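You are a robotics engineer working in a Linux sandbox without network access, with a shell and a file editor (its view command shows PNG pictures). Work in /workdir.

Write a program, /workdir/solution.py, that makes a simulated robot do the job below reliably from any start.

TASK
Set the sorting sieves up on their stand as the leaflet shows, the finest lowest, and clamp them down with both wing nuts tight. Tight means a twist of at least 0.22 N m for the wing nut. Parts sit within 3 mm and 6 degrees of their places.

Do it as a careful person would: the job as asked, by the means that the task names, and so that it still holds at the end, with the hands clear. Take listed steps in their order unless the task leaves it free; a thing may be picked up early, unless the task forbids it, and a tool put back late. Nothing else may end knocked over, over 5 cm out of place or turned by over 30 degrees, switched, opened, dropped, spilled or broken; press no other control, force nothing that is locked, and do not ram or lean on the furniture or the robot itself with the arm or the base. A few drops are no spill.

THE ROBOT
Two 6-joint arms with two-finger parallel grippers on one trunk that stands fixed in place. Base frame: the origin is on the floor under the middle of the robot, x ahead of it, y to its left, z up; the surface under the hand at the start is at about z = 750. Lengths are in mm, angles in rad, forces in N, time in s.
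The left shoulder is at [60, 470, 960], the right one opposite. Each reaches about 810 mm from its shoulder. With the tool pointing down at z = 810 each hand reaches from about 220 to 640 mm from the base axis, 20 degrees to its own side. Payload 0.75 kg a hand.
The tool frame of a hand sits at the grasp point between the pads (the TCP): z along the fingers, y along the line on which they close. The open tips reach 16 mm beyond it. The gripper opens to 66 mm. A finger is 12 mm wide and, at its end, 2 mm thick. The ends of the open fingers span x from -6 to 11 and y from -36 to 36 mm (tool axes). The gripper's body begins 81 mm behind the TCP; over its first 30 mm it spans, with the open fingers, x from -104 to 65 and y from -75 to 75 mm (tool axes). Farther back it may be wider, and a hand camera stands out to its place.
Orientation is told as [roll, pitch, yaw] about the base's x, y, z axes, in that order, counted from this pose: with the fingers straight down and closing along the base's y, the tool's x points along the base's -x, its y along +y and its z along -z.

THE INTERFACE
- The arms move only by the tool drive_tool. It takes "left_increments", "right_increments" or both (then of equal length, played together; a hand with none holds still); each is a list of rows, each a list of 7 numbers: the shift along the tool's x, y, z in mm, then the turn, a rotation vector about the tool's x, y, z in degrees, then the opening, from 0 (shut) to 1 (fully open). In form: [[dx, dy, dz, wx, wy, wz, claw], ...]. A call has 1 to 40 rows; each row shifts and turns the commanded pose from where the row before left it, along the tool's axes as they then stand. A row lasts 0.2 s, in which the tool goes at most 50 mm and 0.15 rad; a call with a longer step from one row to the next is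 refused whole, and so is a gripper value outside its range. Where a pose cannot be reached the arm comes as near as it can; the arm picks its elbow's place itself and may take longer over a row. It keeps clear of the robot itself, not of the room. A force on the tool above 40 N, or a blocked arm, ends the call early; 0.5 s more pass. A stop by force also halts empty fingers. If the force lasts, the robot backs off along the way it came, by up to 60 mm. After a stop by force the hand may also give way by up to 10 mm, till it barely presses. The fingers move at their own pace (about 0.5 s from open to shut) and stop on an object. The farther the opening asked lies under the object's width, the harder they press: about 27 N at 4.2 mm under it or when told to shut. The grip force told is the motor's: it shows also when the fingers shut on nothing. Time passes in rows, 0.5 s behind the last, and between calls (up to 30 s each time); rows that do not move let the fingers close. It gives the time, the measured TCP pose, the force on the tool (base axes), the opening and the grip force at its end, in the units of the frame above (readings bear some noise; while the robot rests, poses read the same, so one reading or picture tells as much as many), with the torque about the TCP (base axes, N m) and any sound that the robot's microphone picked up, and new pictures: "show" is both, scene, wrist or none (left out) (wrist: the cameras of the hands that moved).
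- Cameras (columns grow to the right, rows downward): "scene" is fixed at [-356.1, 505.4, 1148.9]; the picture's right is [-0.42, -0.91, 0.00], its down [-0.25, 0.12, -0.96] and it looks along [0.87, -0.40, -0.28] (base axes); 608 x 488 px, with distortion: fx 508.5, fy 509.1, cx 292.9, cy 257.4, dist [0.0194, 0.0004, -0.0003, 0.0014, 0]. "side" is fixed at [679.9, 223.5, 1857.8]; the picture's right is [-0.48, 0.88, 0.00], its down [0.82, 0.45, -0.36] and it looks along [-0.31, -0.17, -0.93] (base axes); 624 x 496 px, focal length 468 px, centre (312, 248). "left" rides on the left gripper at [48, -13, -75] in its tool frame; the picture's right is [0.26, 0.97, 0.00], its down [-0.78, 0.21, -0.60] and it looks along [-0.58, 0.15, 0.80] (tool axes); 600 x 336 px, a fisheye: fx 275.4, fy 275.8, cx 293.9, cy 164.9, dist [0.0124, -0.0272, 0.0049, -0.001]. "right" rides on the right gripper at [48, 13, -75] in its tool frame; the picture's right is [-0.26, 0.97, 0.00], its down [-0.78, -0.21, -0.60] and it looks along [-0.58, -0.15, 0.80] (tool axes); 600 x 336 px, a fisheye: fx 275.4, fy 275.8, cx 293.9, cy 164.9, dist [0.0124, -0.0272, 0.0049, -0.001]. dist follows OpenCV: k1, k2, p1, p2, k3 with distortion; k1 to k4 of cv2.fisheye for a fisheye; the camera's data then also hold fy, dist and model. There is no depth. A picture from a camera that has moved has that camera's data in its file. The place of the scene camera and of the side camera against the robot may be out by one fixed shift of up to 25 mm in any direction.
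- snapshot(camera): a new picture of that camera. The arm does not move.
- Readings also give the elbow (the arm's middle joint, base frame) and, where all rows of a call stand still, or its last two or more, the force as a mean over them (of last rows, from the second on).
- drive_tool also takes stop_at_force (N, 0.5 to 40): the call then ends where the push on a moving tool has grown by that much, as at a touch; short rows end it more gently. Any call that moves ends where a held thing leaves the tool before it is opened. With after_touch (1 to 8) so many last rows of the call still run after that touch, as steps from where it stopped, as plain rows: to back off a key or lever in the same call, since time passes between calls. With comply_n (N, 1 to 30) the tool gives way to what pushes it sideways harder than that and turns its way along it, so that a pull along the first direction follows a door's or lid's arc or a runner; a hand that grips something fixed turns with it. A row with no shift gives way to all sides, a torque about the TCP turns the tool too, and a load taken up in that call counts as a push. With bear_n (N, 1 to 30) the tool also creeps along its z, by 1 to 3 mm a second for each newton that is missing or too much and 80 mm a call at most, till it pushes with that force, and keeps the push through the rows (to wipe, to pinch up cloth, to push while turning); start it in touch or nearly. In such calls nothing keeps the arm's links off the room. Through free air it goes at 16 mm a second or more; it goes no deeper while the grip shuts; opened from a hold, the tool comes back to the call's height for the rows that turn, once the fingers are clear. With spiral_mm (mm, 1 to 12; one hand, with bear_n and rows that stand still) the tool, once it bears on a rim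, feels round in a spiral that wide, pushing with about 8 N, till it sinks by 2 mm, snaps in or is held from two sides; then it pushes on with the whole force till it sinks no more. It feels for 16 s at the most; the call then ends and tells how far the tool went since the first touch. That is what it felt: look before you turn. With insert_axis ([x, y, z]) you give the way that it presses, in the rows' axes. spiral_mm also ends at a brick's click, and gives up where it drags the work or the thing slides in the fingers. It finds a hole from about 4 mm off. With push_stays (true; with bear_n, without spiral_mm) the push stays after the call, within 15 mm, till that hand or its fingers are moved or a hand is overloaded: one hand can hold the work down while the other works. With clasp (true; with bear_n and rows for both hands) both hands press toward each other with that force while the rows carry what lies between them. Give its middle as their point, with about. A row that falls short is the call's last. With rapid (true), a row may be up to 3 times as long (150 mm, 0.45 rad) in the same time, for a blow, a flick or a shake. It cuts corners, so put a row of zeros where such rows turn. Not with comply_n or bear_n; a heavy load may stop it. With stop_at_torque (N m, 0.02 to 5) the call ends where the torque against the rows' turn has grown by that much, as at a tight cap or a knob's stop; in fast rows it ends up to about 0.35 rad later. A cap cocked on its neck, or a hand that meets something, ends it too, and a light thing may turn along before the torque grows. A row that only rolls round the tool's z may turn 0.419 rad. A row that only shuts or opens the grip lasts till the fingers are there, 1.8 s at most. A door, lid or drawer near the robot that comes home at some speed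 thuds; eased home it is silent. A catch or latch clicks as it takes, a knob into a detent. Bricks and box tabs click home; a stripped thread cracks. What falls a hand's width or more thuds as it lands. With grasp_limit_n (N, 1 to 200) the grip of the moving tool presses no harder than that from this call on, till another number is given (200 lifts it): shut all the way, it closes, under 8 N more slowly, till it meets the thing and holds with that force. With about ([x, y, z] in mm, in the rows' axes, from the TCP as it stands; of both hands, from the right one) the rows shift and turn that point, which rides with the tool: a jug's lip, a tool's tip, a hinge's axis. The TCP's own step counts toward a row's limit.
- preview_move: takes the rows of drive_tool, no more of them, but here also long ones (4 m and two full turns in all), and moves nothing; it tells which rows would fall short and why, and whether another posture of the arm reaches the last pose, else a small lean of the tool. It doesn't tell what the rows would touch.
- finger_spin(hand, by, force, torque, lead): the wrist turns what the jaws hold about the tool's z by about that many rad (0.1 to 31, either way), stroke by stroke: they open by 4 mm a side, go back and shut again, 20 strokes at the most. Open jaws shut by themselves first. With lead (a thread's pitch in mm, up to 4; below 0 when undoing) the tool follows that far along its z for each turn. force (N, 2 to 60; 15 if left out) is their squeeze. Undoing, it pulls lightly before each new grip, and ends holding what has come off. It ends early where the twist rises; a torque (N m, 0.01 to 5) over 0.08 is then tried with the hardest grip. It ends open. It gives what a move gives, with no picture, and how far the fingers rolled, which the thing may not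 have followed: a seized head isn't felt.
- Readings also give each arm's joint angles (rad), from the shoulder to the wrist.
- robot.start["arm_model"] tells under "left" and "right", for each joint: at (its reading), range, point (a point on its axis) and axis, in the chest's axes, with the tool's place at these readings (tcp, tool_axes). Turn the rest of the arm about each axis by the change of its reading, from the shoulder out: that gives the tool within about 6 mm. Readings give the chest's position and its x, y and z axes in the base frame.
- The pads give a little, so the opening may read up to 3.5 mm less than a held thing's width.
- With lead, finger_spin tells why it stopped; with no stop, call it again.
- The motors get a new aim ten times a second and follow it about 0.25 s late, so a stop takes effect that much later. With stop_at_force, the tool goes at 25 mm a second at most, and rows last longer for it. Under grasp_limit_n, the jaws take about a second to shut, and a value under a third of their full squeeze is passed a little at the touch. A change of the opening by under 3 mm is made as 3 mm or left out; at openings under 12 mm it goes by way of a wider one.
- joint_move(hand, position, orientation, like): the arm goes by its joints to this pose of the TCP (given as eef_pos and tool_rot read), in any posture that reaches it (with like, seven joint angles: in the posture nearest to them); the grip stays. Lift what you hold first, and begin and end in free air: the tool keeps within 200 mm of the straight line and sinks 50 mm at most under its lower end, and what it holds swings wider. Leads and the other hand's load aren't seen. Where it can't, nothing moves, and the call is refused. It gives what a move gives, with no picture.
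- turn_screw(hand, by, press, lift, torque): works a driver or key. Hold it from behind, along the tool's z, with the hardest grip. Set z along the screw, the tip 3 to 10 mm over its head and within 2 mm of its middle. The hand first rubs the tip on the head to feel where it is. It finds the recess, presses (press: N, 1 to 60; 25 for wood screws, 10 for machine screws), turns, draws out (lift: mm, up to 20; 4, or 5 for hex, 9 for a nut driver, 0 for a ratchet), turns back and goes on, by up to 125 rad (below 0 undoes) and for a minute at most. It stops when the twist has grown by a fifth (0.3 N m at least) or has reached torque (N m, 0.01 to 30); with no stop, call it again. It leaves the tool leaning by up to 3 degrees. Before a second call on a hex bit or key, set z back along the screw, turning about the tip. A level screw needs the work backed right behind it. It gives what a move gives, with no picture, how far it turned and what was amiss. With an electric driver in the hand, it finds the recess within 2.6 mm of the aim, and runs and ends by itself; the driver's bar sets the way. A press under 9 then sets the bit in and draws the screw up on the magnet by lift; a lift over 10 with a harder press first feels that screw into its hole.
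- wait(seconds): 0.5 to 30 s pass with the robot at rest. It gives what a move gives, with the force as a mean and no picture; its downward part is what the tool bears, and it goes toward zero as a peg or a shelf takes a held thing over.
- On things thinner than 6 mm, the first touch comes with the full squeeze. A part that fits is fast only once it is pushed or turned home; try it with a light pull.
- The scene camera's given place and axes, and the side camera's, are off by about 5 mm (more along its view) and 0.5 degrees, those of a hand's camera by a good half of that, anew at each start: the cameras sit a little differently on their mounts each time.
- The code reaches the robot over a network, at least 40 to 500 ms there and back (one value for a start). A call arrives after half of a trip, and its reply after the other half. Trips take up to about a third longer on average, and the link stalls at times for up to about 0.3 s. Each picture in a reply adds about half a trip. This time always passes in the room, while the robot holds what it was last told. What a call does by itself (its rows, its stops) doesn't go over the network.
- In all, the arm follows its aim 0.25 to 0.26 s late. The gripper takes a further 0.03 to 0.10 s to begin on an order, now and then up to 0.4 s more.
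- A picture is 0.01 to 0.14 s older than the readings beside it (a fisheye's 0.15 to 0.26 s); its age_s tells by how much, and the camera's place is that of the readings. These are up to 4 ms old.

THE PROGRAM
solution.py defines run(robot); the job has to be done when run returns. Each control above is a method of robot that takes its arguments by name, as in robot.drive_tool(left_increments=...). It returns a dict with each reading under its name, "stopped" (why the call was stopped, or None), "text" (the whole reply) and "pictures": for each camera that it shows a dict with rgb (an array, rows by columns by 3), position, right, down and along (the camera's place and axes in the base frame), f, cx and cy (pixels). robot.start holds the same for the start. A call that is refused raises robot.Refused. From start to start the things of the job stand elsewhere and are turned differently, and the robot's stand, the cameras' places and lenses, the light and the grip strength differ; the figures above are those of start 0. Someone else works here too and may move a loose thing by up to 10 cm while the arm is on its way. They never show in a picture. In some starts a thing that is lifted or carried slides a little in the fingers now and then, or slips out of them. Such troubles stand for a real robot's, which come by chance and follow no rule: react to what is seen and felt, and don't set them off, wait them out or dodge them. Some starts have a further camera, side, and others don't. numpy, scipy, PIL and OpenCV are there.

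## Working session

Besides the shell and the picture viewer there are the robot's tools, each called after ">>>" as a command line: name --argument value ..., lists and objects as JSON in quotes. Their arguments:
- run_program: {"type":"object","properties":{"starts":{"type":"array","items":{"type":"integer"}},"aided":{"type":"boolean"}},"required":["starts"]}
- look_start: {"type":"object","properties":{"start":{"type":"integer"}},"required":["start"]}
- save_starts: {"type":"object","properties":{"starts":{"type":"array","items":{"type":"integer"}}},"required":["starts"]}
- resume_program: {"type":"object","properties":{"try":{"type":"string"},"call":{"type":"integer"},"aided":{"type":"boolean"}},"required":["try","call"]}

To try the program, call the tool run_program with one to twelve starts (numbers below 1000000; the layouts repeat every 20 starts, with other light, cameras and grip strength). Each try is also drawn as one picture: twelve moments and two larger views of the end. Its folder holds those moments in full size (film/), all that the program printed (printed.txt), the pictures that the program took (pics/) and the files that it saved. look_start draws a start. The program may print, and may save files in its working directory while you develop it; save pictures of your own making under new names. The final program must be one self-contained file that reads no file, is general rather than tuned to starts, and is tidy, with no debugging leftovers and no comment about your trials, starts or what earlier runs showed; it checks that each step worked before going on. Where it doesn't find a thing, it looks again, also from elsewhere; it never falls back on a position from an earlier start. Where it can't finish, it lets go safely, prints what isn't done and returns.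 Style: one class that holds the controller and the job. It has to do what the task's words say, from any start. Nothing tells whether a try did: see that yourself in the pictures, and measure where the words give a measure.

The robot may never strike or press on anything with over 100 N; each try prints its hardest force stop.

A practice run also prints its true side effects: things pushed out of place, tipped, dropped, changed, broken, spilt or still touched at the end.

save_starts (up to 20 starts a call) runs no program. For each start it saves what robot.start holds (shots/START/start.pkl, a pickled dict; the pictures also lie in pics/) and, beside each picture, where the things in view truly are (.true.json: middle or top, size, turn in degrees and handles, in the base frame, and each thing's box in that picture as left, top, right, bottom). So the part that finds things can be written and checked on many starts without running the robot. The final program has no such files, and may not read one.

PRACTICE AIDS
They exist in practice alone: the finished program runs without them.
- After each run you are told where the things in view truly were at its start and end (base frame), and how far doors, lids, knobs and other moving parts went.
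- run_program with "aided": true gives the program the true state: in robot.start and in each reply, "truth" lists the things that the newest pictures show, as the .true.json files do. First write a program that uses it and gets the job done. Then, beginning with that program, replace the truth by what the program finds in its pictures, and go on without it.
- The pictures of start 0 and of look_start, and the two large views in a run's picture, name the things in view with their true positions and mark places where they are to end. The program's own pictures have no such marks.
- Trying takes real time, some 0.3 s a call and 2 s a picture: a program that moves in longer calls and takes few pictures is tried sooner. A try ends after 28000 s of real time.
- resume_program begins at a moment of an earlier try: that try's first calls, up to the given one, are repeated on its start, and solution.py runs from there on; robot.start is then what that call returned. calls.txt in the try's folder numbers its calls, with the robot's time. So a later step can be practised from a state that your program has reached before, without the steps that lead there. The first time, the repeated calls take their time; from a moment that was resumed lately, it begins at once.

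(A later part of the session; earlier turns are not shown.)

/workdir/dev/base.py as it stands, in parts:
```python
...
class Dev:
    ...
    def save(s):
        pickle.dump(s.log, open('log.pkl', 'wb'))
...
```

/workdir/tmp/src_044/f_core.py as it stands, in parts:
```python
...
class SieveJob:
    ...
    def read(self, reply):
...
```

```bash
cd /workdir; ls runs/044_start303/pics | head -8; awk '$2>440 && $2<640' runs/044_start303/calls.txt | awk '{printf "%s:%s:%s ", $1,$2,substr($4,1,4)}'; echo; python3 - <<'EOF'
import json,glob
fs=sorted(glob.glob('/workdir/runs/044_start303/pics/*.json'))
print(len(fs)); print(open(fs[60]).read()[:700])
EOF
```

```text
000_left.json
000_left.png
000_right.json
000_right.png
000_scene.json
000_scene.png
000_side.json
000_side.png
246:440.1:snap 247:440.2:snap 248:444.6:driv 249:448.7:driv 250:448.9:snap 251:449.1:snap 252:466.2:driv 253:466.3:snap 254:472.3:driv 255:472.4:snap 256:480.3:driv 257:480.5:snap 258:483.8:driv 259:484.0:snap 260:485.7:driv 261:485.8:snap 262:487.0:driv 263:487.9:driv 264:489.3:driv 265:490.4:driv 266:491.8:driv 267:496.5:driv 268:496.7:snap 269:497.1:snap 270:498.8:driv 271:498.9:snap 272:499.4:snap 273:501.8:driv 274:503.6:driv 275:505.0:driv 276:505.2:snap 277:505.6:snap 278:507.1:driv 279:508.5:driv 280:510.3:driv 281:510.4:snap 282:510.8:snap 283:516.2:driv 284:521.1:driv 285:521.3:snap 286:521.5:snap 287:527.7:driv 288:534.2:driv 289:534.3:snap 290:534.5:snap 291:537.3:driv 292:539.9:driv 293:540.1:snap 294:540.3:snap 295:544.4:driv 296:548.5:driv 297:548.6:snap 298:548.8:snap 299:553.2:driv 300:557.3:driv 301:557.4:snap 302:557.6:snap 303:573.9:driv 304:574.0:snap 305:578.6:driv 306:583.7:driv 307:583.8:snap 308:590.8:driv 309:597.2:driv 310:597.3:snap 311:599.2:driv 312:599.3:snap 313:600.4:driv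 314:601.9:driv 315:603.2:driv 316:605.5:driv 317:606.2:join 318:607.1:join 319:615.2:driv 320:619.7:driv 321:619.9:snap 322:620.1:snap 323:626.3:driv 324:632.8:driv 325:632.9:snap 326:633.1:snap 327:635.9:driv 328:638.5:driv 329:638.6:snap 330:638.9:snap 
295
{"position": [571.5, -150.8, 970.3], "right": [-0.8606, -0.3621, -0.3581], "down": [-0.4071, 0.0668, 0.9109], "along": [-0.306, 0.9297, -0.2049], "f": 275.4, "cx": 293.9, "cy": 164.9, "fy": 275.8, "dist": [0.0124, -0.0272, 0.0049, -0.001], "model": "fisheye", "age_s": 0.179}
```

```bash
cd /workdir; cat src/h_find.py; grep -n "def relay_move" -A48 src/g_move.py
```

```text
    # ------------------------------------------------------------ finding the things

    def lay_out(self, views, height, step, rate):
        """A grid over the work area at a height, the sum of the views' ratings on it, and how many saw it."""
        grid = ground_grid(self.board.T, np.arange(-250, 251, step), np.arange(-510, 511, step), BOARD_TOP + height)
        values, weights = np.zeros((2, *grid.shape[:2]))
        for view in views:
            rgb, seen = overhead(view, grid, self.things[1:])
            values += seen * rate(Record(rgb=rgb, wood=view.wood, seen=seen, grid=grid, eye=view.T[:3, 3]))
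            weights += seen
        return grid, values, weights

    def board_margin(self, points):
        """How far inside the board's edge these points lie."""
        return (BOARD_HALF - np.abs(carry(inverse(self.board.T), points)[..., :2])).min(-1)

    def grounds_near(self, spot):
        """The heights at which a thing seen near a spot may rest."""
        margin = self.board_margin(spot)
        return [BOARD_TOP] * int(margin > -15) + [TABLE_TOP] * int(margin < 3)

    def is_open(self, grid):
        """Which points of a grid lie on the open part of the table."""
        local = carry(inverse(self.board.T), grid)
        local[..., 2] = 1
        outside = [(local @ piece.planes[:, :3].T + piece.planes[:, 3]).max(-1) > 8 for piece in SURROUNDINGS]
        return np.all(outside, axis=0) & (grid[..., 0] > TABLE_EDGE)

    def find_board(self, views):
        """Lay the board roughly where its shape is lighter and yellower than the table round it."""
        self.board.T = upright(WORK_AREA)
        grid, values, weights = self.lay_out(views, 0, 5, lambda laid: woodiness(laid.rgb, laid.seen))
        score = outline_score(values, weights, BOARD[0], 0.0, 5, 2)
        score -= 0.1 * (np.linalg.norm(grid - WORK_AREA, axis=-1) / 250) ** 4
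        self.board.T = upright(grid[next(peaks(score, 1, 1))])

    def get_bearings(self, hand, views):
        """Calibrate an arm afresh from its views, beginning with each in turn; gives how well they fit."""
        arm, outcomes = self.arms[hand], []
        for first in range(len(views)):
            arm.errors, arm.cov, arm.last_seen = np.zeros(24), np.diag(ARM_ERRORS ** 2), None
            for view in views[first:] + views[:first]:
                self.locate(view)
            outcomes.append((np.mean([view.fit.share for view in views]), arm.errors, arm.cov, arm.last_seen))
            if min(view.fit.share for view in views) > 0.66:
                break
        _, arm.errors, arm.cov, arm.last_seen = max(outcomes, key=lambda outcome: outcome[0])
        return np.median([self.locate(view).fit.share for view in views])

    def likely_poses(self, thing, views):
        """Level poses at which the views show a thing's paint in its shape."""
        piece = thing.pieces[0]
        grid, values, weights = self.lay_out(views, piece.corners[:, 2].max() - 3, 4,
                                             lambda laid: looks_like(piece.paint, laid.rgb, laid.wood))
        yaws = [0.0] if piece.radius else np.arange(-90, 90, 10) * DEG
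        scores = np.array([outline_score(values, weights, piece, yaw, 4) for yaw in yaws]) * self.is_open(grid)
        for cell in peaks(scores.max(0), 4, 10):
            yield upright(grid[cell], heading(self.board.T[:3, 0]) + yaws[scores.argmax(0)[cell]])

    def ways_to_rest(self, thing, T):
        """The poses near this one in which a thing may rest: level, on edge, or tipped over the board's edge."""
        spot, R = T[:2, 3], turn(heading(T[:3, 0]) * Z)
        poses = [pose(R, np.r_[spot, ground]) for ground in self.grounds_near(T[:3, 3])]
        if thing.kind == 'yoke':
            poses += [resting(YOKE, R @ turn(90 * DEG * Y), spot + R[:2, 0] * aside, level[2, 3], YOKE_HEIGHT / 2 * Z)
                      for level in poses for aside in (-10, 0, 10)]
        for axis, place, half in zip(self.board.T[:3, :2].T, carry(inverse(self.board.T), T[:3, 3]), BOARD_HALF):
            if -15 < abs(place) - half < 55:
                poses.append(pose(turn(0.2 * np.sign(place) * np.cross(Z, axis)) @ R, np.r_[spot, BOARD_TOP - 3]))
        return poses

    def forget(self, thing):
        self.things = [one for one in self.things if one is not thing]

    def find(self, thing, views, guesses=()):
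        """Find a thing in the views, at one of the guessed poses or anywhere; tells whether it did."""
        self.forget(thing)
        groups, fits = [guesses] + [self.ways_to_rest(thing, T) for T in self.likely_poses(thing, views)], []
        pairs = [(view, thing) for view in views]
        for poses in groups:
            if not any(belief(fit) > SURE for fit in fits):
                for thing.T in poses:
                    fits.append(fit_pose(thing, doubt_at_rest(thing, 4), pairs, self.things + [thing], 2))
        best = max(fits, key=lambda fit: belief(fit) - norm(fit.T[:2, 2]) * (0.8 if self.board_margin(fit.T[:3, 3]) > 4 else 0.1))
        thing.T = best.T
        if belief(best) < SURE:
            leaning = fit_pose(thing, doubt_in_hand(thing, 5), pairs, self.things + [thing], 3)
            best = leaning if belief(leaning) > belief(best) + 0.15 else best
            thing.T = best.T
        return belief(best) > LIKELY

    def nut_spots(self, views):
        """Spots at which something small lies that is none of the known things, the likeliest first."""
        def rate(laid):
            margin = self.board_margin(laid.eye + (laid.grid - laid.eye) * (1 + 5 / (laid.eye[2] - BOARD_TOP)))
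            return sum(oddness(laid.rgb, laid.wood, laid.seen & zone) for zone in (margin > 3, margin < -3))

        grid, values, weights = self.lay_out(views, 4, 2, rate)
        score = (local_mean(values, weights + 0.5, 3.5) - 1.5 * local_mean(values, weights + 0.5, 12)) * self.is_open(grid)
        room = extent([(thing.pieces, thing.T) for thing in self.things[1:]])
        return [grid[cell] for cell in peaks(score, 12, 13) if clearance(span(grid[cell][None]), room) > 6]

    def find_nut(self, nut, spot, views):
        """Try each way a nut can rest near a spot, and once more round the best fit if that is poor."""
        fits = []
        while len(fits) < 2 and not any(belief(fit) > SURE for fit in fits):
            eye = views[0].T[:3, 3]
            poses = [T for ground in self.grounds_near(spot)
                     for T in resting_nuts(spot + (eye - spot) * (ground + 7 - spot[2]) / (eye - spot)[2], ground)]
            fits.append(best_fit(nut, poses, views, self.things, 11, 12))
            spot, views = carry(fits[-1].T, NUT_MIDDLE), views[::-1]
        best = max(fits, key=belief)
        nut.T = best.T
        return best

    def close_ups(self, spot):
        """Two near views of a spot, from different sides."""
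        room, options, views = self.room_extent(), [], []
        for hand, yaw, lean, swing in itertools.product(HANDS, np.arange(-90, 91, 30) * DEG, (0, 0.25, 0.5), (-0.7, 0, 0.7)):
            outward = heading(spot - SHOULDER[hand])
            R = hand_axes(outward + yaw, lean, outward + swing)
            T = pose(R, spot - R @ (-10, 0, 75))
            options.append((self.effort(hand, T, FULL_OPENING, room + np.float32([[-10], [10]])) + lean, hand, T))
        for _ in range(2):
            effort, hand, T = min(options, key=lambda option: option[0] + sum(
                3 * math.exp(-norm(carry(option[2], MOUNT[option[1]][:3, 3]) - view.T[:3, 3]) / 50) for view in views))
            if effort < math.inf:
                self.arms[hand].claw = 1.0
                self.travel(hand, T)
                views.append(self.look(hand))
        return views

    def seek_nut(self, nut):
        """Look closely at the likely spots till one of them is surely a nut; else take the likeliest."""
        fits, others = [], [thing for thing in self.things if thing is not nut]
        for spot in self.spots[:5]:
            if not any(belief(fit) > SURE for fit, _ in fits):
                views = self.close_ups(spot)
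                self.things = [thing for thing in others if not (thing.kind == 'spot' and thing.spot is spot)] + [nut]
                fits += [(self.find_nut(nut, spot, views), self.things)] if views else []
                self.things = others
        for fit, things in sorted(fits, key=lambda one: belief(one[0])):
            if belief(fit) > LIKELY:
                nut.T, self.things = fit.T, things

    def look_round(self):
        """Pictures of the whole board from both hands, each time from a little elsewhere."""
        views, swing = [], 14 * math.sin(2.2 * self.surveys)
        self.surveys += 1
        for x, y, z, yaw, lean, toward in SURVEY:
            for hand, side in SIDE.items():
                self.arms[hand].claw = 1.0
                R = hand_axes(side * (yaw + swing) * DEG, lean * DEG, side * toward * DEG)
                self.travel(hand, self.board.T @ pose(R, (x, side * (y + abs(swing)), z + abs(swing))))
            views += [self.picture(hand) for hand in HANDS]
        return views

    def take_stock(self, views):
        """Find the stand, the loose parts, and the spots where nuts may lie."""
        self.things, before = [self.board], self.stand.T
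        found = self.find(self.stand, views, [before])
        after, self.stand.T = self.stand.T, before
        self.things += [self.stand, *self.nuts.values()]
        if not found:
            raise Setback('the stand is not to be seen')
        if self.stand.pieces is STAND or norm(gap(before, after) * [1, 1, 0, 0, 0, 60]) > 2:
            self.place_stand(after)
        large = [part for part in self.loose if part.kind != 'nut']
        for part in sorted(large, key=lambda part: part.pieces[0].paint not in STRONG_PAINTS):
            if self.find(part, views, [] if part.T is None else [part.T, self.seats(part)[0][0]]):
                self.things.append(part)
        self.spots = self.nut_spots(views)
        self.things += [Record(kind='spot', spot=spot, pieces=[drum(22, -5, 13)], T=pose(p=spot))
                        for spot in self.spots[:len(self.loose) - len(large)]]

    def track_board(self, views):
        """Fit the board and the stand, which both lie loose, anew; take them to have moved if they clearly did."""
        movers, doubts = self.things[:2], [spread((7, 7, 0.01), (1e-5, 1e-5, yaw)) for yaw in (0.02, 0.08)]
        priors = [one.T for one in movers + views]
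        for thing, doubt in zip(movers, doubts):
            fit_pose(thing, doubt, [(view, thing) for view in views], self.things, 2)
        refine_poses(movers + views, priors, block_diag(*doubts, *[spread(1.5, 0.005)] * len(views)),
                     list(itertools.product(views, movers)), self.things)
        (board, stand), (self.board.T, self.stand.T) = [one.T for one in movers], priors[:2]
        if max(norm(gap(self.board.T, board) * [1, 1, 0, 0, 0, 300]), norm(gap(self.stand.T, stand) * [1, 1, 0, 0, 0, 60])) > 2:
            self.board.T = upright(board[:3, 3], heading(board[:3, 0]))
            self.place_stand(stand)

    def survey(self):
        views = self.look_round()
        self.track_board(views)
        self.take_stock([self.locate(view) for view in views])

    def first_survey(self):
        """Find the board, calibrate both arms on it and find the parts."""
        for hand in HANDS:
            self.take_over(hand)
        for hand in HANDS:
            self.glide(hand, shifted(FIRST_LOOK[hand], 15 * self.surveys * X))
        self.things = [self.board]
        self.find_board([self.picture(hand) for hand in HANDS])
        self.stand.T = self.board.T @ pose(p=STAND_ON_BOARD)
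        self.things.append(self.stand)
        views = self.look_round()
        for hand, own in zip(HANDS, (views[0::2], views[1::2])):
            self.find_fingers(hand, own)
            self.get_bearings(hand, own)
        shift = -np.mean([arm.errors[:3] for arm in self.arms.values()], axis=0) * [1, 1, 0]
        self.board.T, self.stand.T = shifted(self.board.T, shift), shifted(self.stand.T, shift)
        if min(self.get_bearings(hand, own) for hand, own in zip(HANDS, (views[0::2], views[1::2]))) < 0.6:
            raise Setback('the board is not to be made out')
        self.take_stock(views)
        self.stand_place = self.stand.T[:3, 3]
112:    def relay_move(self, part):
113-        """An easy move of a part to another spot of the board."""
114-        moves = []
115-        for goals in filter(None, self.relay_goals(part)):
116-            moves += filter(None, [self.best_move(part, goals)])
117-            if moves and moves[-1].effort < 4.5:
118-                break
119-        if not moves:
120-            raise Setback(f'no way to take the {part.name}')
121-        return min(moves, key=lambda move: move.effort)
122-
123-    def best_post(self, hand, part, goal, worker_poses):
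124-        """The tool pose from which a hand best watches the other one bring a part to the goal."""
125-        arm, worker = self.arms[hand], OTHER[hand]
126-        room = np.vstack([self.room_extent([part]), extent([(part.pieces, shifted(goal, up * Z)) for up in (0, 30)], 18)]
127-                         + [self.arm_extent(worker, self.joints_for(worker, T), OPENING[part.kind])
128-                            + np.float32([[-20], [20]]) for T in worker_poses])
129-        placed = Record(pieces=part.pieces, T=shifted(goal, 8 * Z))
130-        target = carry(placed.T, 5 * Z)
131-        worker_eye = unit(carry(worker_poses[0], MOUNT[worker][:3, 3]) - target)
132-        blocking = [Record(pieces=pieces, T=T) for pieces, T in hand_solids(worker, shifted(worker_poses[0], 8 * Z), 20)]
133-        blocking += [thing for thing in self.things if thing is not part]
134-        marks = np.vstack([carry(placed.T, piece.edges[::4, 0]) for piece in part.pieces])
135-        plate = carry(self.stand.T, STAND[0].edges[::6, 0] + 12 * Z)
136-        options = []
137-        for toward, lean, roll, distance in itertools.product(
138-                np.arange(-10, 131, 20) * -SIDE[hand] * DEG, np.arange(15, 91, 15) * DEG,
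139-                np.arange(-135, 181, 45) * DEG, (160, 200, 250, 310)):
140-            R = hand_axes(toward + roll, lean, toward)
141-            sight = R @ unit(np.array([-0.42, 0.1 * SIDE[hand], 0.9]))
142-            T = pose(R, target - distance * sight - R @ arm.mount[:3, 3])
143-            if 0.12 < -sight[2] < 0.8 and within_reach(hand, T):
144-                q = self.joints_for(hand, T)
145-                options.append((strain(q) + distance / 150 + 3 * (sight[2] + 0.4) ** 2 + (sight @ worker_eye) ** 4
146-                                + stride(q, arm.q) / 2000, q, T))
147-        best, view = (math.inf, None), Record(**vars(arm.view))
148-        view.hands = view.hands[:2]
149-        for cost, q, T in sorted(options, key=lambda option: option[0]):
150-            if cost >= best[0]:
151-                break
152-            if clearance(self.arm_extent(hand, q, FULL_OPENING), room) > 12:
153-                view.T = self.camera(hand, q)
154-                cost += 2 * (1 - in_sight(view, marks, blocking).mean()) + 1 - in_sight(view, plate, blocking).mean()
155-                best = min(best, (cost, T), key=lambda option: option[0])
156-        if best[1] is None:
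157-            raise Setback(f'no place to watch from for the {hand} hand')
158-        return best[1]
```

```bash
cd /workdir; python3 - <<'EOF'
import glob
from PIL import Image, ImageDraw
calls=[l.split() for l in open('runs/044_start303/calls.txt')]
snaps=[(int(c[0]),float(c[1])) for c in calls if c[3]=='snapshot']
fs=[f for f in sorted(glob.glob('runs/044_start303/pics/*.png')) if not f.split('/')[-1].startswith('000')]
print(len(snaps),len(fs))
want=[255,257,259,261,268,269,271,272,276,277,281,282,304,307,310,312]
W=Image.new('RGB',(4*480,4*269))
for k,c in enumerate(want):
    i=[s[0] for s in snaps].index(c)
    im=Image.open(fs[i]).resize((480,269)); ImageDraw.Draw(im).text((5,5),f'{c} {snaps[i][1]} {fs[i][-14:]}',fill='yellow')
    W.paste(im,(k%4*480,k//4*269))
W.save('tmp/m303.png')
EOF
```

```text
291 291
```

View /workdir/tmp/m303.png

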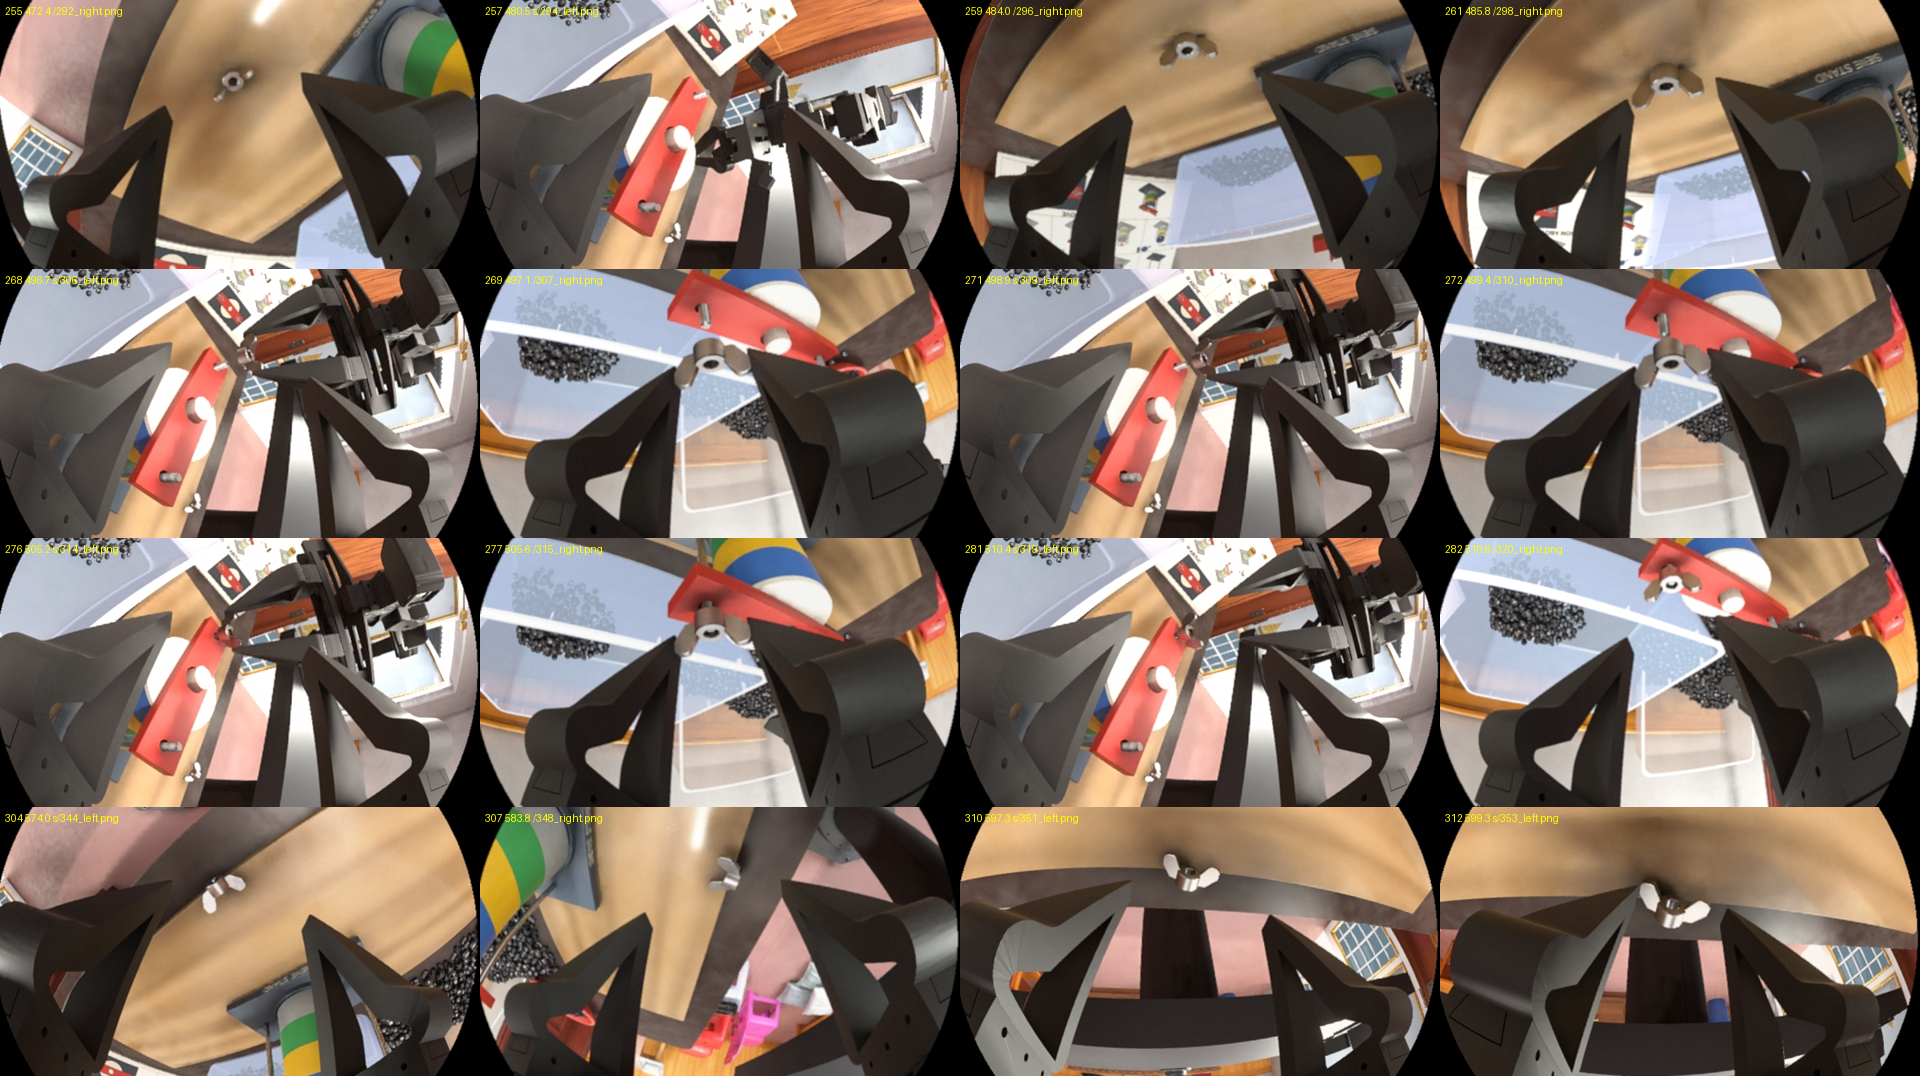

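```bash
cd /workdir; ls -ld --time-style=full-iso runs/044_*/film.png runs/044_*/solution.py | awk '{print $7,$9}' | sort | sed -n '1,2p;13,24p'; sed -n 1,111p src/g_move.py; grep -n "TABLE_EDGE\|BOARD_HALF\|STAND_ON_BOARD\|SURROUNDINGS" src/c_models.py; grep -n -A12 "^SURROUNDINGS" src/c_models.py
```

```text
00:00:00.000000000 runs/044_start300/film.png
00:00:00.000000000 runs/044_start302/film.png
05:29:06.633438849 runs/044_start305/solution.py
05:29:07.152642130 runs/044_start300/solution.py
05:29:07.294982532 runs/044_start302/solution.py
05:29:07.430479749 runs/044_start309/solution.py
05:29:30.016598024 runs/044_start313/solution.py
05:29:31.992055767 runs/044_start311/solution.py
05:29:32.148177188 runs/044_start319/solution.py
05:29:32.271950967 runs/044_start307/solution.py
05:29:51.609546828 runs/044_start310/solution.py
05:29:54.579816053 runs/044_start315/solution.py
05:29:55.141693595 runs/044_start303/solution.py
05:29:55.263669332 runs/044_start317/solution.py

    # ------------------------------------------------------------ finding ways

    def arm_extent(self, hand, q, opening=None):
        """The room that an arm takes: fingers, palm and links; without an opening, also all between the fingers."""
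        arm, T = self.arms[hand], self.tool(hand, q)
        *fingers, palm = hand_solids(hand, T, max(arm.opening, arm.claw * FULL_OPENING) if opening is None else opening)
        fingers, joints = extent(fingers), chain(hand, q + arm.errors[6:12])[1]
        if opening is None:
            fingers = np.vstack([joined(*np.split(fingers, 2))] + ([extent([(arm.held.pieces, T @ arm.grip)])] if arm.held else []))
        return np.vstack([fingers, extent([palm], 5), span(joints[1:3], 45), span(joints[2:4], 42)])

    def room_extent(self, without=()):
        """The room that the things take; the table and the board come first."""
        things = [(thing.pieces, thing.T) for thing in self.things[1:] if not any(thing is one for one in without)]
        return extent([(GROUND + SURROUNDINGS, self.board.T), (PLATFORM, pose())] + things)

    def effort(self, hand, T, opening, room):
        """How awkward it is to come to the tool pose T and work there."""
        if not within_reach(hand, T):
            return math.inf
        total = 0.0 if joint_room(self.joints_for(hand, shifted(T, 35 * Z))) > 0 else math.inf
        for there in (T, backed_off(T)):
            q = self.joints_for(hand, there)
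            total += strain(q) / 2
            if total == math.inf:
                break
            arm = self.arm_extent(hand, q, opening)
            free = min(clearance(arm, room[2:]), clearance(arm[6:], room[:2]))
            total += math.exp(-free / 6) if free > 0.5 and clearance(arm[:6], room[1:2]) > 0 else math.inf
        return total

    def route(self, hand, goal, room):
        """A clear way to a posture, as one posture for each row, or None."""
        def free(q):
            return clearance(self.arm_extent(hand, q), room)

        def is_clear(a, b):
            key = a.tobytes() + b.tobytes()
            if key not in checked:
                steps = np.random.default_rng(0).permutation(np.linspace(a, b, 2 + int(stride(a, b) / 22)))
                checked[key] = all(free(q) > min(14, *(0.7 * there - 1 + 0.07 * stride(q, end) for end, there in ends))
                                   for q in steps)
            return checked[key]

        start, checked = self.arms[hand].q, {}
        ends = [(start, min(free(start), 1.5 * free(start))), (goal, max(free(goal), 0))]
        ways = [[start, a, b, goal] for a, b in itertools.product(stopovers(hand, start), stopovers(hand, goal))]
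        ways.sort(key=lambda way: sum(map(stride, way, way[1:])))
        return next((paced(way, free) for way in ways if all(is_clear(way[k], way[k + 1]) for k in (2, 0, 1))), None)

    def travel(self, hand, T):
        """Go to a tool pose round all obstacles; the other arm makes way if it has to."""
        goal, other, held = self.joints_for(hand, T), OTHER[hand], [self.arms[hand].held]
        for last in (False, True):
            beside = self.arm_extent(other, self.arms[other].q) + np.float32([[-8], [8]])
            way = self.route(hand, goal, np.vstack([self.room_extent(held), beside]))
            if way:
                self.follow(hand, way)
                return
            if last or T is REST[hand]:
                raise Setback(f'no clear way for the {hand} arm')
            self.travel(other, REST[other])

    def best_move(self, part, goals):
        """The easiest way for one hand to take a part to one of the (pose, dislike) goals, or None."""
        room, best = self.room_extent([part]), Record(effort=math.inf)
        starts = [(T, 0.0) for T in alike(part)]
        for hand, (grasp, total, width) in itertools.product(HANDS, sorted(grasps(part), key=lambda one: one[1])):
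            chosen = []
            for poses in (starts, goals):
                if total < best.effort:
                    efforts = [dislike + self.effort(hand, T @ grasp, OPENING[part.kind], room)
                               if total + dislike < best.effort else math.inf for T, dislike in poses]
                    total += min(efforts)
                    chosen.append(poses[int(np.argmin(efforts))][0])
            if total < best.effort:
                best = Record(effort=total, hand=hand, grasp=grasp, width=width, start=chosen[0], goal=chosen[1])
        return best if best.effort < math.inf else None

    def free_spots(self, part, near):
        """Free spots on the board, well apart, the near and roomy ones first."""
        radius = max(norm(corner[:2]) for piece in part.pieces for corner in piece.corners)
        room, rated, found = self.room_extent([part])[2:], [], []
        grid = ground_grid(self.board.T, *(np.arange(radius + 5 - half, half - radius - 5, 10) for half in BOARD_HALF),
                           BOARD_TOP + 5)
        for spot in grid.reshape(-1, 3):
            free = min(clearance(span(spot[None], radius), room), self.board_margin(spot) - radius + 10)
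            if free > 8:
                rated.append((norm((spot - near)[:2]) + 5 * max(0, 42 - free), spot))
        for _, spot in sorted(rated, key=lambda one: one[0]):
            if all(norm(spot - other) > 55 for other in found):
                found.append(spot)
        return found

    def relay_goals(self, part):
        """Sets of poses on the board from which a part is easier to take on to the stand."""
        if not is_lying(part.T) or part.kind in ROUND:
            for spot in self.free_spots(part, BETWEEN_HANDS)[:6]:
                poses = parking_poses(part, spot, np.eye(3))
                onward = [self.best_move(Record(**{**vars(part), 'T': T}), self.seats(part))
                          for T in poses[:1 if part.kind in ROUND else len(poses) // 2]]
                yield [(T, move.effort) for T, move in zip(poses, itertools.cycle(onward)) if move]
            return
        spots = self.free_spots(part, 0.7 * part.T[:3, 3] + 0.3 * BETWEEN_HANDS)[:3]
        tilts = np.outer((-120, -60, 60, 120), Y) if part.kind == 'yoke' else np.outer(range(-32, 33, 8), X)
        for spot in spots:
            yield [(T, 2 * math.sin(2 * norm(tilt)) ** 2) for tilt in tilts * DEG for T in parking_poses(part, spot, turn(tilt))]
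        for spot in spots:
            yield [(T, 4 + 3 * T[0, 2]) for T in parking_poses(part, spot, part.T[:3, :3])]

3:TABLE_TOP, TABLE_EDGE, BOARD_TOP = 750.0, 215.0, 759.0
4:BOARD_HALF = np.array([114.8, 320.0])
5:STAND_ON_BOARD = np.array([50.0, 0.0, 0.0])
15:BOARD = [box((-BOARD_HALF[0], BOARD_HALF[0]), (-BOARD_HALF[1], BOARD_HALF[1]), (-0.9, -0.7), 'wood', 8)]
32:          box(*np.outer(BOARD_HALF + 1, (-1, 1)), (-9, -3), pitch=999)]
33:SURROUNDINGS = [hull([(x - z / 7, y, z) for x, y in ((125, -288), (145, 90), (480, 90), (480, -310)) for z in (0, 131)], pitch=999),
33:SURROUNDINGS = [hull([(x - z / 7, y, z) for x, y in ((125, -288), (145, 90), (480, 90), (480, -310)) for z in (0, 131)], pitch=999),
34-                hull([(x, y, z) for x, y in ((-100, -436), (-50, -622), (370, -514), (318, -320)) for z in (0, 256)], pitch=999),
35-                hull([(x, y, z) for x, z in ((150, 0), (150, 6), (400, 110), (400, 0)) for y in (60, 600)], pitch=999),
36-                box((100, 150), (361, 383), (0, 8), pitch=999),
37-                hull([(205, 465, z) + (101 + z / 2) * compass(k / 3.2) for k in range(20) for z in (0, 28)], pitch=999)]
38-PLATFORM = [box((-300, 205), (-700, 700), (700, 835), pitch=999)]
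39-
40-
41-def sieve(paint):
42-    return [drum(SIEVE_RADIUS, FOOT_HEIGHT, SIEVE_HEIGHT, paint, count=72), drum(FOOT_RADIUS, 0, FOOT_HEIGHT + 1, paint)]
43-
44-
45-def kit():
```

```bash
cd /workdir; cat dev/fake.py; cat src/f_core.py
```

```text
# offline dry run with perfect kinematics and no vision: python3 dev/fake.py "[layouts]" [clamp]
exec(open('/workdir/dev/lib.py').read())
class Fake:
    class Refused(Exception): pass
    def __init__(s,i):
        s.start=pickle.load(open(f'/workdir/shots/{i}/start.pkl','rb')); s.r=dict(s.start); s.cmd={}; s.t=0; s.n=0; s.width=lambda h:0
    def show(s,h,claw=None):
        q=joints_at(h,s.cmd[h]); T=tool_pose(h,q+sag(h,q)); s.n+=1
        s.r[h+'_eef_pos']=T[:3,3]; s.r[h+'_tool_rot']=Rotation.from_matrix(T[:3,:3]@hand_axes(0.)).as_euler('xyz'); s.r['stopped']=None; s.r['t']=s.t
        if claw is not None: s.r[h+'_grip_width']=claw*66 if claw>0 else s.width(h)
        return dict(s.r)
    def joint_move(s,hand,position,orientation):
        s.cmd[hand]=pose(Rotation.from_euler('xyz',orientation).as_matrix()@hand_axes(0.),position); return s.show(hand)
    def drive_tool(s,left_increments=None,right_increments=None,stop_at_torque=None,grasp_limit_n=None):
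        h,rows=('left',left_increments) if left_increments else ('right',right_increments)
        for r in rows: s.cmd[h]=s.cmd[h]@pose(turn(np.array(r[3:6])*DEG),r[:3])
        s.t+=.2*len(rows)+.8; return s.show(h,rows[-1][6])
    def snapshot(s,camera): s.t+=1.5; return s.start
FRICTION_LAG*=0
OK=lambda T:Record(T=T,share=.9,count=200,cov=np.eye(6)*1e-6)
def fit_pose(m,*a): return OK(m.T)
def refine_poses(*a): pass
def agreement(*a): return .9,200
class Dry(SieveJob):
    def locate(s,v,drift=0): v.fit=OK(v.T); return v
    def first_survey(s):
        for h in HANDS: s.take_over(h); s.glide(h,FIRST_LOOK[h]); s.picture(h)
        T=true_things(s.i); s.board.T,s.stand.T=T[0].T,T[1].T; s.things=[s.board,s.stand]; rng=np.random.default_rng(s.i+SEED)
        for p in s.loose:
            t=next(t for t in T if t.name==p.name); T.remove(t) if False else setattr(t,'name','used'); p.T=t.T; s.things.append(p)
            if p.kind=='nut' and t.truth['tilt']>30:
                t=t.truth; p.T=resting(NUT,turn((t['yaw']*DEG+rng.integers(2)*math.pi)*Z)@turn(90*DEG*X)@turn(rng.choice([-1,1])*NUT_ROCKS*Z),t['centre'],759 if t['centre'][2]>762 else 750,NUT_MIDDLE)
        s.look_round(); s.stand_place=s.stand.T[:3,3]
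    def survey(s): s.look_round()
    def seek_nut(s,nut): s.close_ups(carry(nut.T,NUT_MIDDLE))
    def find_nut(s,nut,*a):
        if not is_lying(nut.T): nut.T=upright(np.r_[nut.T[:2,3],759],heading(nut.T[:3,0]))
        return OK(nut.T)
    def pick(s,p,m): print(f' {p.name[:2]}{p.name.split()[1][0]}:{m.hand[0]}{m.effort:.1f}',end=''); super().pick(p,m)
    def see_wings(s,hand,nut):
        global best_fit
        yaw=heading(nut.T[:3,0])-nut.pushed; best_fit=lambda n,*a:OK(upright(n.T[:3,3],yaw)); super().see_wings(hand,nut); s.nut=nut
    def torque(s,h): return .1+max(0,(s.nut.turned+s.nut.pushed)/math.tau-6)*3
    def turning_posture(s,nut):
        h,q=super().turning_posture(nut); print(f' T{h[0]}{180-tilt_of(s.tool(h,q)):.0f}/{q[2]:.2f}',end=''); return h,q
    def slide_stand(s,way): super().slide_stand(way); print(' slid',way[:2].round(),end='')
    def persist(s,step,*a):
        try: step(*a)
        except Setback: print(' AT',[f.name for f in traceback.extract_tb(sys.exc_info()[2])][1:]); raise
    def reach_for(s,h,hold,o):
        s.rod=o>0; super().reach_for(h,hold,o); print(f' r{180-tilt_of(s.tool(h)):.0f}',end='')
SEED=int(os.environ.get('SEED',0))
for i in eval(sys.argv[1]):
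    r=Fake(i); j=Dry(r); j.i=i; j.rod=None; t0=time.time(); print(i,end=':')
    r.width=lambda h: j.arms[h].width if j.rod is None else 5.5*j.rod
    j.work(); print('   ',r.n,'calls',round(r.t),'s; cpu',round(time.time()-t0),flush=True)
# ---------------------------------------------------------------- the controller

class Setback(Exception):
    """A step did not work out."""


class SieveJob:
    """Drives both arms, keeps track of the things and does the job."""

    def __init__(self, robot):
        self.robot = robot
        self.board = Record(name='board', kind='board', pieces=BOARD, T=upright(WORK_AREA))
        self.stand = Record(name='stand', kind='stand', pieces=STAND, T=upright(WORK_AREA + STAND_ON_BOARD))
        self.things, self.nuts, self.stack_offset = [self.board, self.stand], {}, np.zeros(3)
        self.loose, self.spots, self.surveys, self.stand_place = kit(), [], 0, None
        self.arms = {hand: Record(
            claw=1.0, held=None, mount=MOUNT[hand], wood=USUAL_WOOD, last_seen=None,
            lag={way: -way * FRICTION_LAG for way in (1, -1)}, aim=None,
            errors=np.zeros(24), cov=np.diag(ARM_ERRORS ** 2)) for hand in HANDS}
        self.read(robot.start)

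    # ------------------------------------------------------------ where the hands are

    def read(self, reply):
        self.reply = reply
        for hand, arm in self.arms.items():
            R = Rotation.from_euler('xyz', reply[hand + '_tool_rot']).as_matrix() @ hand_axes(0.0)
            arm.read = pose(R, reply[hand + '_eef_pos'])
            arm.q = joints_at(hand, arm.read)
            arm.opening = reply[hand + '_grip_width']
            arm.moment = np.array(reply[hand + '_moment'])

    def camera(self, hand, q=None):
        """The true pose of a hand's camera at these joint readings."""
        arm = self.arms[hand]
        foot, joints, mount, rest = arm.errors.reshape(4, 6)
        shoulder = pose(p=SHOULDER[hand])
        T = nudged(shoulder, foot) @ inverse(shoulder) @ tool_pose(hand, (arm.q if q is None else q) + joints)
        return nudged(T @ MOUNT[hand] @ nudged(pose(), mount), rest)

    def tool(self, hand, q=None):
        return self.camera(hand, q) @ inverse(self.arms[hand].mount)

    def solids(self, hand):
        return hand_solids(hand, self.tool(hand), self.arms[hand].opening)

    def joints_for(self, hand, T):
        """The joint readings at which the tool truly has the pose T."""
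        arm = self.arms[hand]
        foot, joints, mount, rest = arm.errors.reshape(4, 6)
        shoulder = pose(p=SHOULDER[hand])
        flange = nudged(T @ arm.mount, -rest) @ inverse(MOUNT[hand] @ nudged(pose(), mount))
        return joints_at(hand, shoulder @ inverse(nudged(shoulder, foot)) @ flange) - joints

    # ------------------------------------------------------------ looking

    def picture(self, hand):
        arm, shot = self.arms[hand], self.robot.snapshot(camera=hand)['pictures'][hand]
        view = arm.view = new_view(shot, self.camera(hand), arm.wood)
        view.hand, view.q = hand, arm.q
        for parts, grown in ((self.solids(hand)[:2], 0.8), (self.solids(OTHER[hand]), 3.0)):
            view.hands += [(pieces, inverse(view.T) @ T, grown) for pieces, T in parts]
        return view

    def find_fingers(self, hand, views):
        """Find how the camera sits on the hand from pictures that show the fingers wide open."""
        blend = Record(**vars(views[0]))
        blend.rgb, blend.T, blend.hands = np.mean([view.rgb for view in views], axis=0), MOUNT[hand], []
        fingers = [Record(pieces=pieces, T=T) for pieces, T in hand_solids(hand, pose(), FULL_OPENING)[:2]]
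        pairs = [(blend, Record(pieces=one.pieces[:1], T=one.T)) for one in fingers]
        self.arms[hand].mount = fit_pose(blend, spread(3, 0.003), pairs, fingers, 4).T
        for view in views:
            view.hands[:2] = [(one.pieces, inverse(blend.T) @ one.T, 0.8) for one in fingers]

    def camera_doubt(self, view):
        """How a view's pose depends on its arm's errors, and its covariance."""
        hand, arm, T = view.hand, self.arms[view.hand], view.T
        if arm.last_seen is not None:
            kept = np.r_[np.ones(18), np.full(6, math.exp(-0.03 - norm(view.q - arm.last_seen) / 0.5))]
            arm.errors = arm.errors * kept
            arm.cov = arm.cov * np.outer(kept, kept) + np.diag((1 - kept ** 2) * ARM_ERRORS ** 2)
        arm.last_seen = view.q
        H = np.hstack([lever(T[:3, 3] - SHOULDER[hand]), jacobian(hand, view.q + arm.errors[6:12], T[:3, 3]),
                       block_diag(T[:3, :3], T[:3, :3]), np.eye(6)])
        return H, H @ arm.cov @ H.T

    def calibrate(self, view, H, before, after):
        """Learn the arm's errors from where a picture was truly taken."""
        arm = self.arms[view.hand]
        gain = arm.cov @ H.T @ np.linalg.inv(before)
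        for _ in range(3):
            arm.errors = arm.errors + gain @ gap(self.camera(view.hand, view.q), view.T)
        arm.cov = arm.cov - gain @ (before - after) @ gain.T

    def note_wood(self, view):
        grid = ground_grid(self.board.T, np.arange(-100, 101, 10), np.arange(-305, 306, 10), BOARD_TOP).reshape(-1, 3)
        seen = grid[in_sight(view, grid, self.things[1:])]
        if len(seen) > 60:
            view.wood = self.arms[view.hand].wood = np.median(sample(view, project(view, seen)[None])[0], axis=0)

    def place_stand(self, T):
        """Note the stand's pose, level on the board; the nuts on its rods go along."""
        T = upright(np.r_[T[:2, 3], BOARD_TOP], heading(T[:3, 0]))
        for thing in [*self.nuts.values(), self.stand]:
            thing.T = T @ inverse(self.stand.T) @ thing.T

    def track_stand(self, view, cov, drift):
        """Take the stand, which is loose on the board, to have moved if a view fits clearly better so."""
        movers, pairs = [view, self.stand], [(view, self.board), (view, self.stand)]
        priors = [self.camera(view.hand, view.q), self.stand.T]
        doubt, view.T = spread((drift, drift, 0.01), (1e-5, 1e-5, drift / 70)), priors[0]
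        fit_pose(self.stand, doubt, pairs[1:], self.things, 2)
        refine_poses(movers, priors, block_diag(cov, doubt), pairs, self.things)
        view.T = priors[0]
        fit, found, self.stand.T = fit_pose(view, cov, pairs, self.things), self.stand.T, priors[1]
        if fit.share > max(view.fit.share + 0.08, 0.55):
            view.fit = fit
            self.place_stand(found)
        view.T = view.fit.T

    def locate(self, view, drift=0.0):
        """Find where a picture was taken from the board and the stand, which may have drifted."""
        H, cov = self.camera_doubt(view)
        view.T = self.camera(view.hand, view.q)
        self.note_wood(view)
        searches = 4 if np.trace(cov[3:, 3:]) > 0.015 ** 2 else 1
        view.fit = fit_pose(view, cov, [(view, thing) for thing in self.things[:2]], self.things, searches)
        if drift and view.fit.share < 0.75:
            self.track_stand(view, cov, drift)
        if view.fit.share > 0.55 and view.fit.count > 25 * searches:
            self.calibrate(view, H, cov, view.fit.cov)
        view.T = self.camera(view.hand, view.q)
        return view

    def look(self, hand, drift=0.0):
        return self.locate(self.picture(hand), drift)

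    # ------------------------------------------------------------ moving

    def take_over(self, hand):
        """Make the commanded pose known, at the start or after a stop, by setting it where the arm is."""
        arm = self.arms[hand]
        arm.aim = tool_pose(hand, arm.q - sag(hand, arm.q) - (arm.lag[1] + arm.lag[-1]) / 2)
        angles = Rotation.from_matrix(arm.aim[:3, :3] @ hand_axes(0.0)).as_euler('xyz')
        try:
            self.read(self.robot.joint_move(hand=hand, position=arm.aim[:3, 3].tolist(), orientation=angles.tolist()))
        except self.robot.Refused:
            arm.aim = arm.read

    def play(self, hand, aims, harmless=(), **options):
        """Send the commanded pose through these poses; gives the harmless cause of an early stop, if any."""
        arm, rows = self.arms[hand], []
        for aim in aims:
            for step in row_steps(arm.aim, aim):
                move = inverse(arm.aim) @ step
                shift, degrees = move[:3, 3].round(1), (turn_vector(move[:3, :3]) / DEG).round(2)
                arm.aim = arm.aim @ pose(turn(degrees * DEG), shift)  # the robot rounds its rows like this
                rows.append(np.r_[shift, degrees, arm.claw].tolist())
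        for first in range(0, len(rows), 40):
            try:
                self.read(self.robot.drive_tool(**{hand + '_increments': rows[first:first + 40]}, **options))
                stopped = self.reply['stopped']
            except self.robot.Refused as refusal:
                stopped = str(refusal)
            if stopped:
                for one in HANDS:
                    self.take_over(one)
                if not any(cause in stopped for cause in harmless):
                    raise Setback(f'the {hand} arm was stopped: {stopped}')
                return stopped
        return None

    def follow(self, hand, path, learn=True, **options):
        """Go through these joint readings, each joint's aim leading by what its friction holds back."""
        arm, aims, way = self.arms[hand], [], np.zeros(6)
        if min(map(joint_room, path)) < min(joint_room(arm.q), 0) - 0.04:
            raise Setback(f'the {hand} arm does not reach that far')
        for before, q in zip([arm.q] + path, path):
            way = np.where(np.abs(q - before) > 1e-5, np.sign(q - before), way)
            lag = (arm.lag[1] * (1 + way) + arm.lag[-1] * (1 - way)) / 2
            aims.append(tool_pose(hand, q - sag(hand, q) - lag))
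        if len(aims) == 1 and norm(gap(arm.aim, aims[0])[:3]) < LEAST_STEP:
            aims.insert(0, shifted(aims[0], 2 * LEAST_STEP * Z))
        stopped = self.play(hand, aims, **options)
        if learn and not stopped:
            miss = np.clip(arm.q - path[-1], -0.02, 0.02)
            for sign in (1, -1):
                rate = np.r_[0.4 * (way == sign)[:3] + 0.1 * (way == -sign)[:3], [0.2] * 3]
                usual = -sign * FRICTION_LAG
                arm.lag[sign] = np.clip(arm.lag[sign] + rate * miss, usual - 0.012, usual + 0.012)
        return stopped

    def glide(self, hand, T, pace=30.0, **options):
        """Go straight to a tool pose, easing in and out; pace is in mm a row."""
        start = self.tool(hand)
        twist = gap(start, T)
        length = max(norm(twist[:3]), 280 * norm(twist[3:]))
        path = [self.joints_for(hand, nudged(start, twist * share)) for share in eased(length, pace)]
        return self.follow(hand, path, **options)

    def settle(self, hand, T, point=FINGERTIP, slack=(0.6, 1.2, 0.02), tries=5):
        """Bring a point of the hand to where the pose T puts it, moving as few joints as will do.

        slack is what may remain of the error sideways, in height and in turn."""
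        arm = self.arms[hand]
        scale = 1 / np.repeat(slack, (2, 1, 3))
        for attempt in range(tries + 1):
            here = self.tool(hand) @ pose(p=point)
            error = gap(here, T @ pose(p=point)) * scale
            if max(norm(error[:2]), abs(error[2]), norm(error[3:])) < 1:
                return True
            if attempt < tries:
                self.follow(hand, [arm.q + fewest_joints(jacobian(hand, arm.q, here[:3, 3]) * scale[:, None], error)])
        return False

    def fingers(self, hand, opening, **options):
        arm = self.arms[hand]
        arm.claw = float(np.clip(opening / FULL_OPENING, 0, 1))
        self.play(hand, [arm.aim], **options)
```

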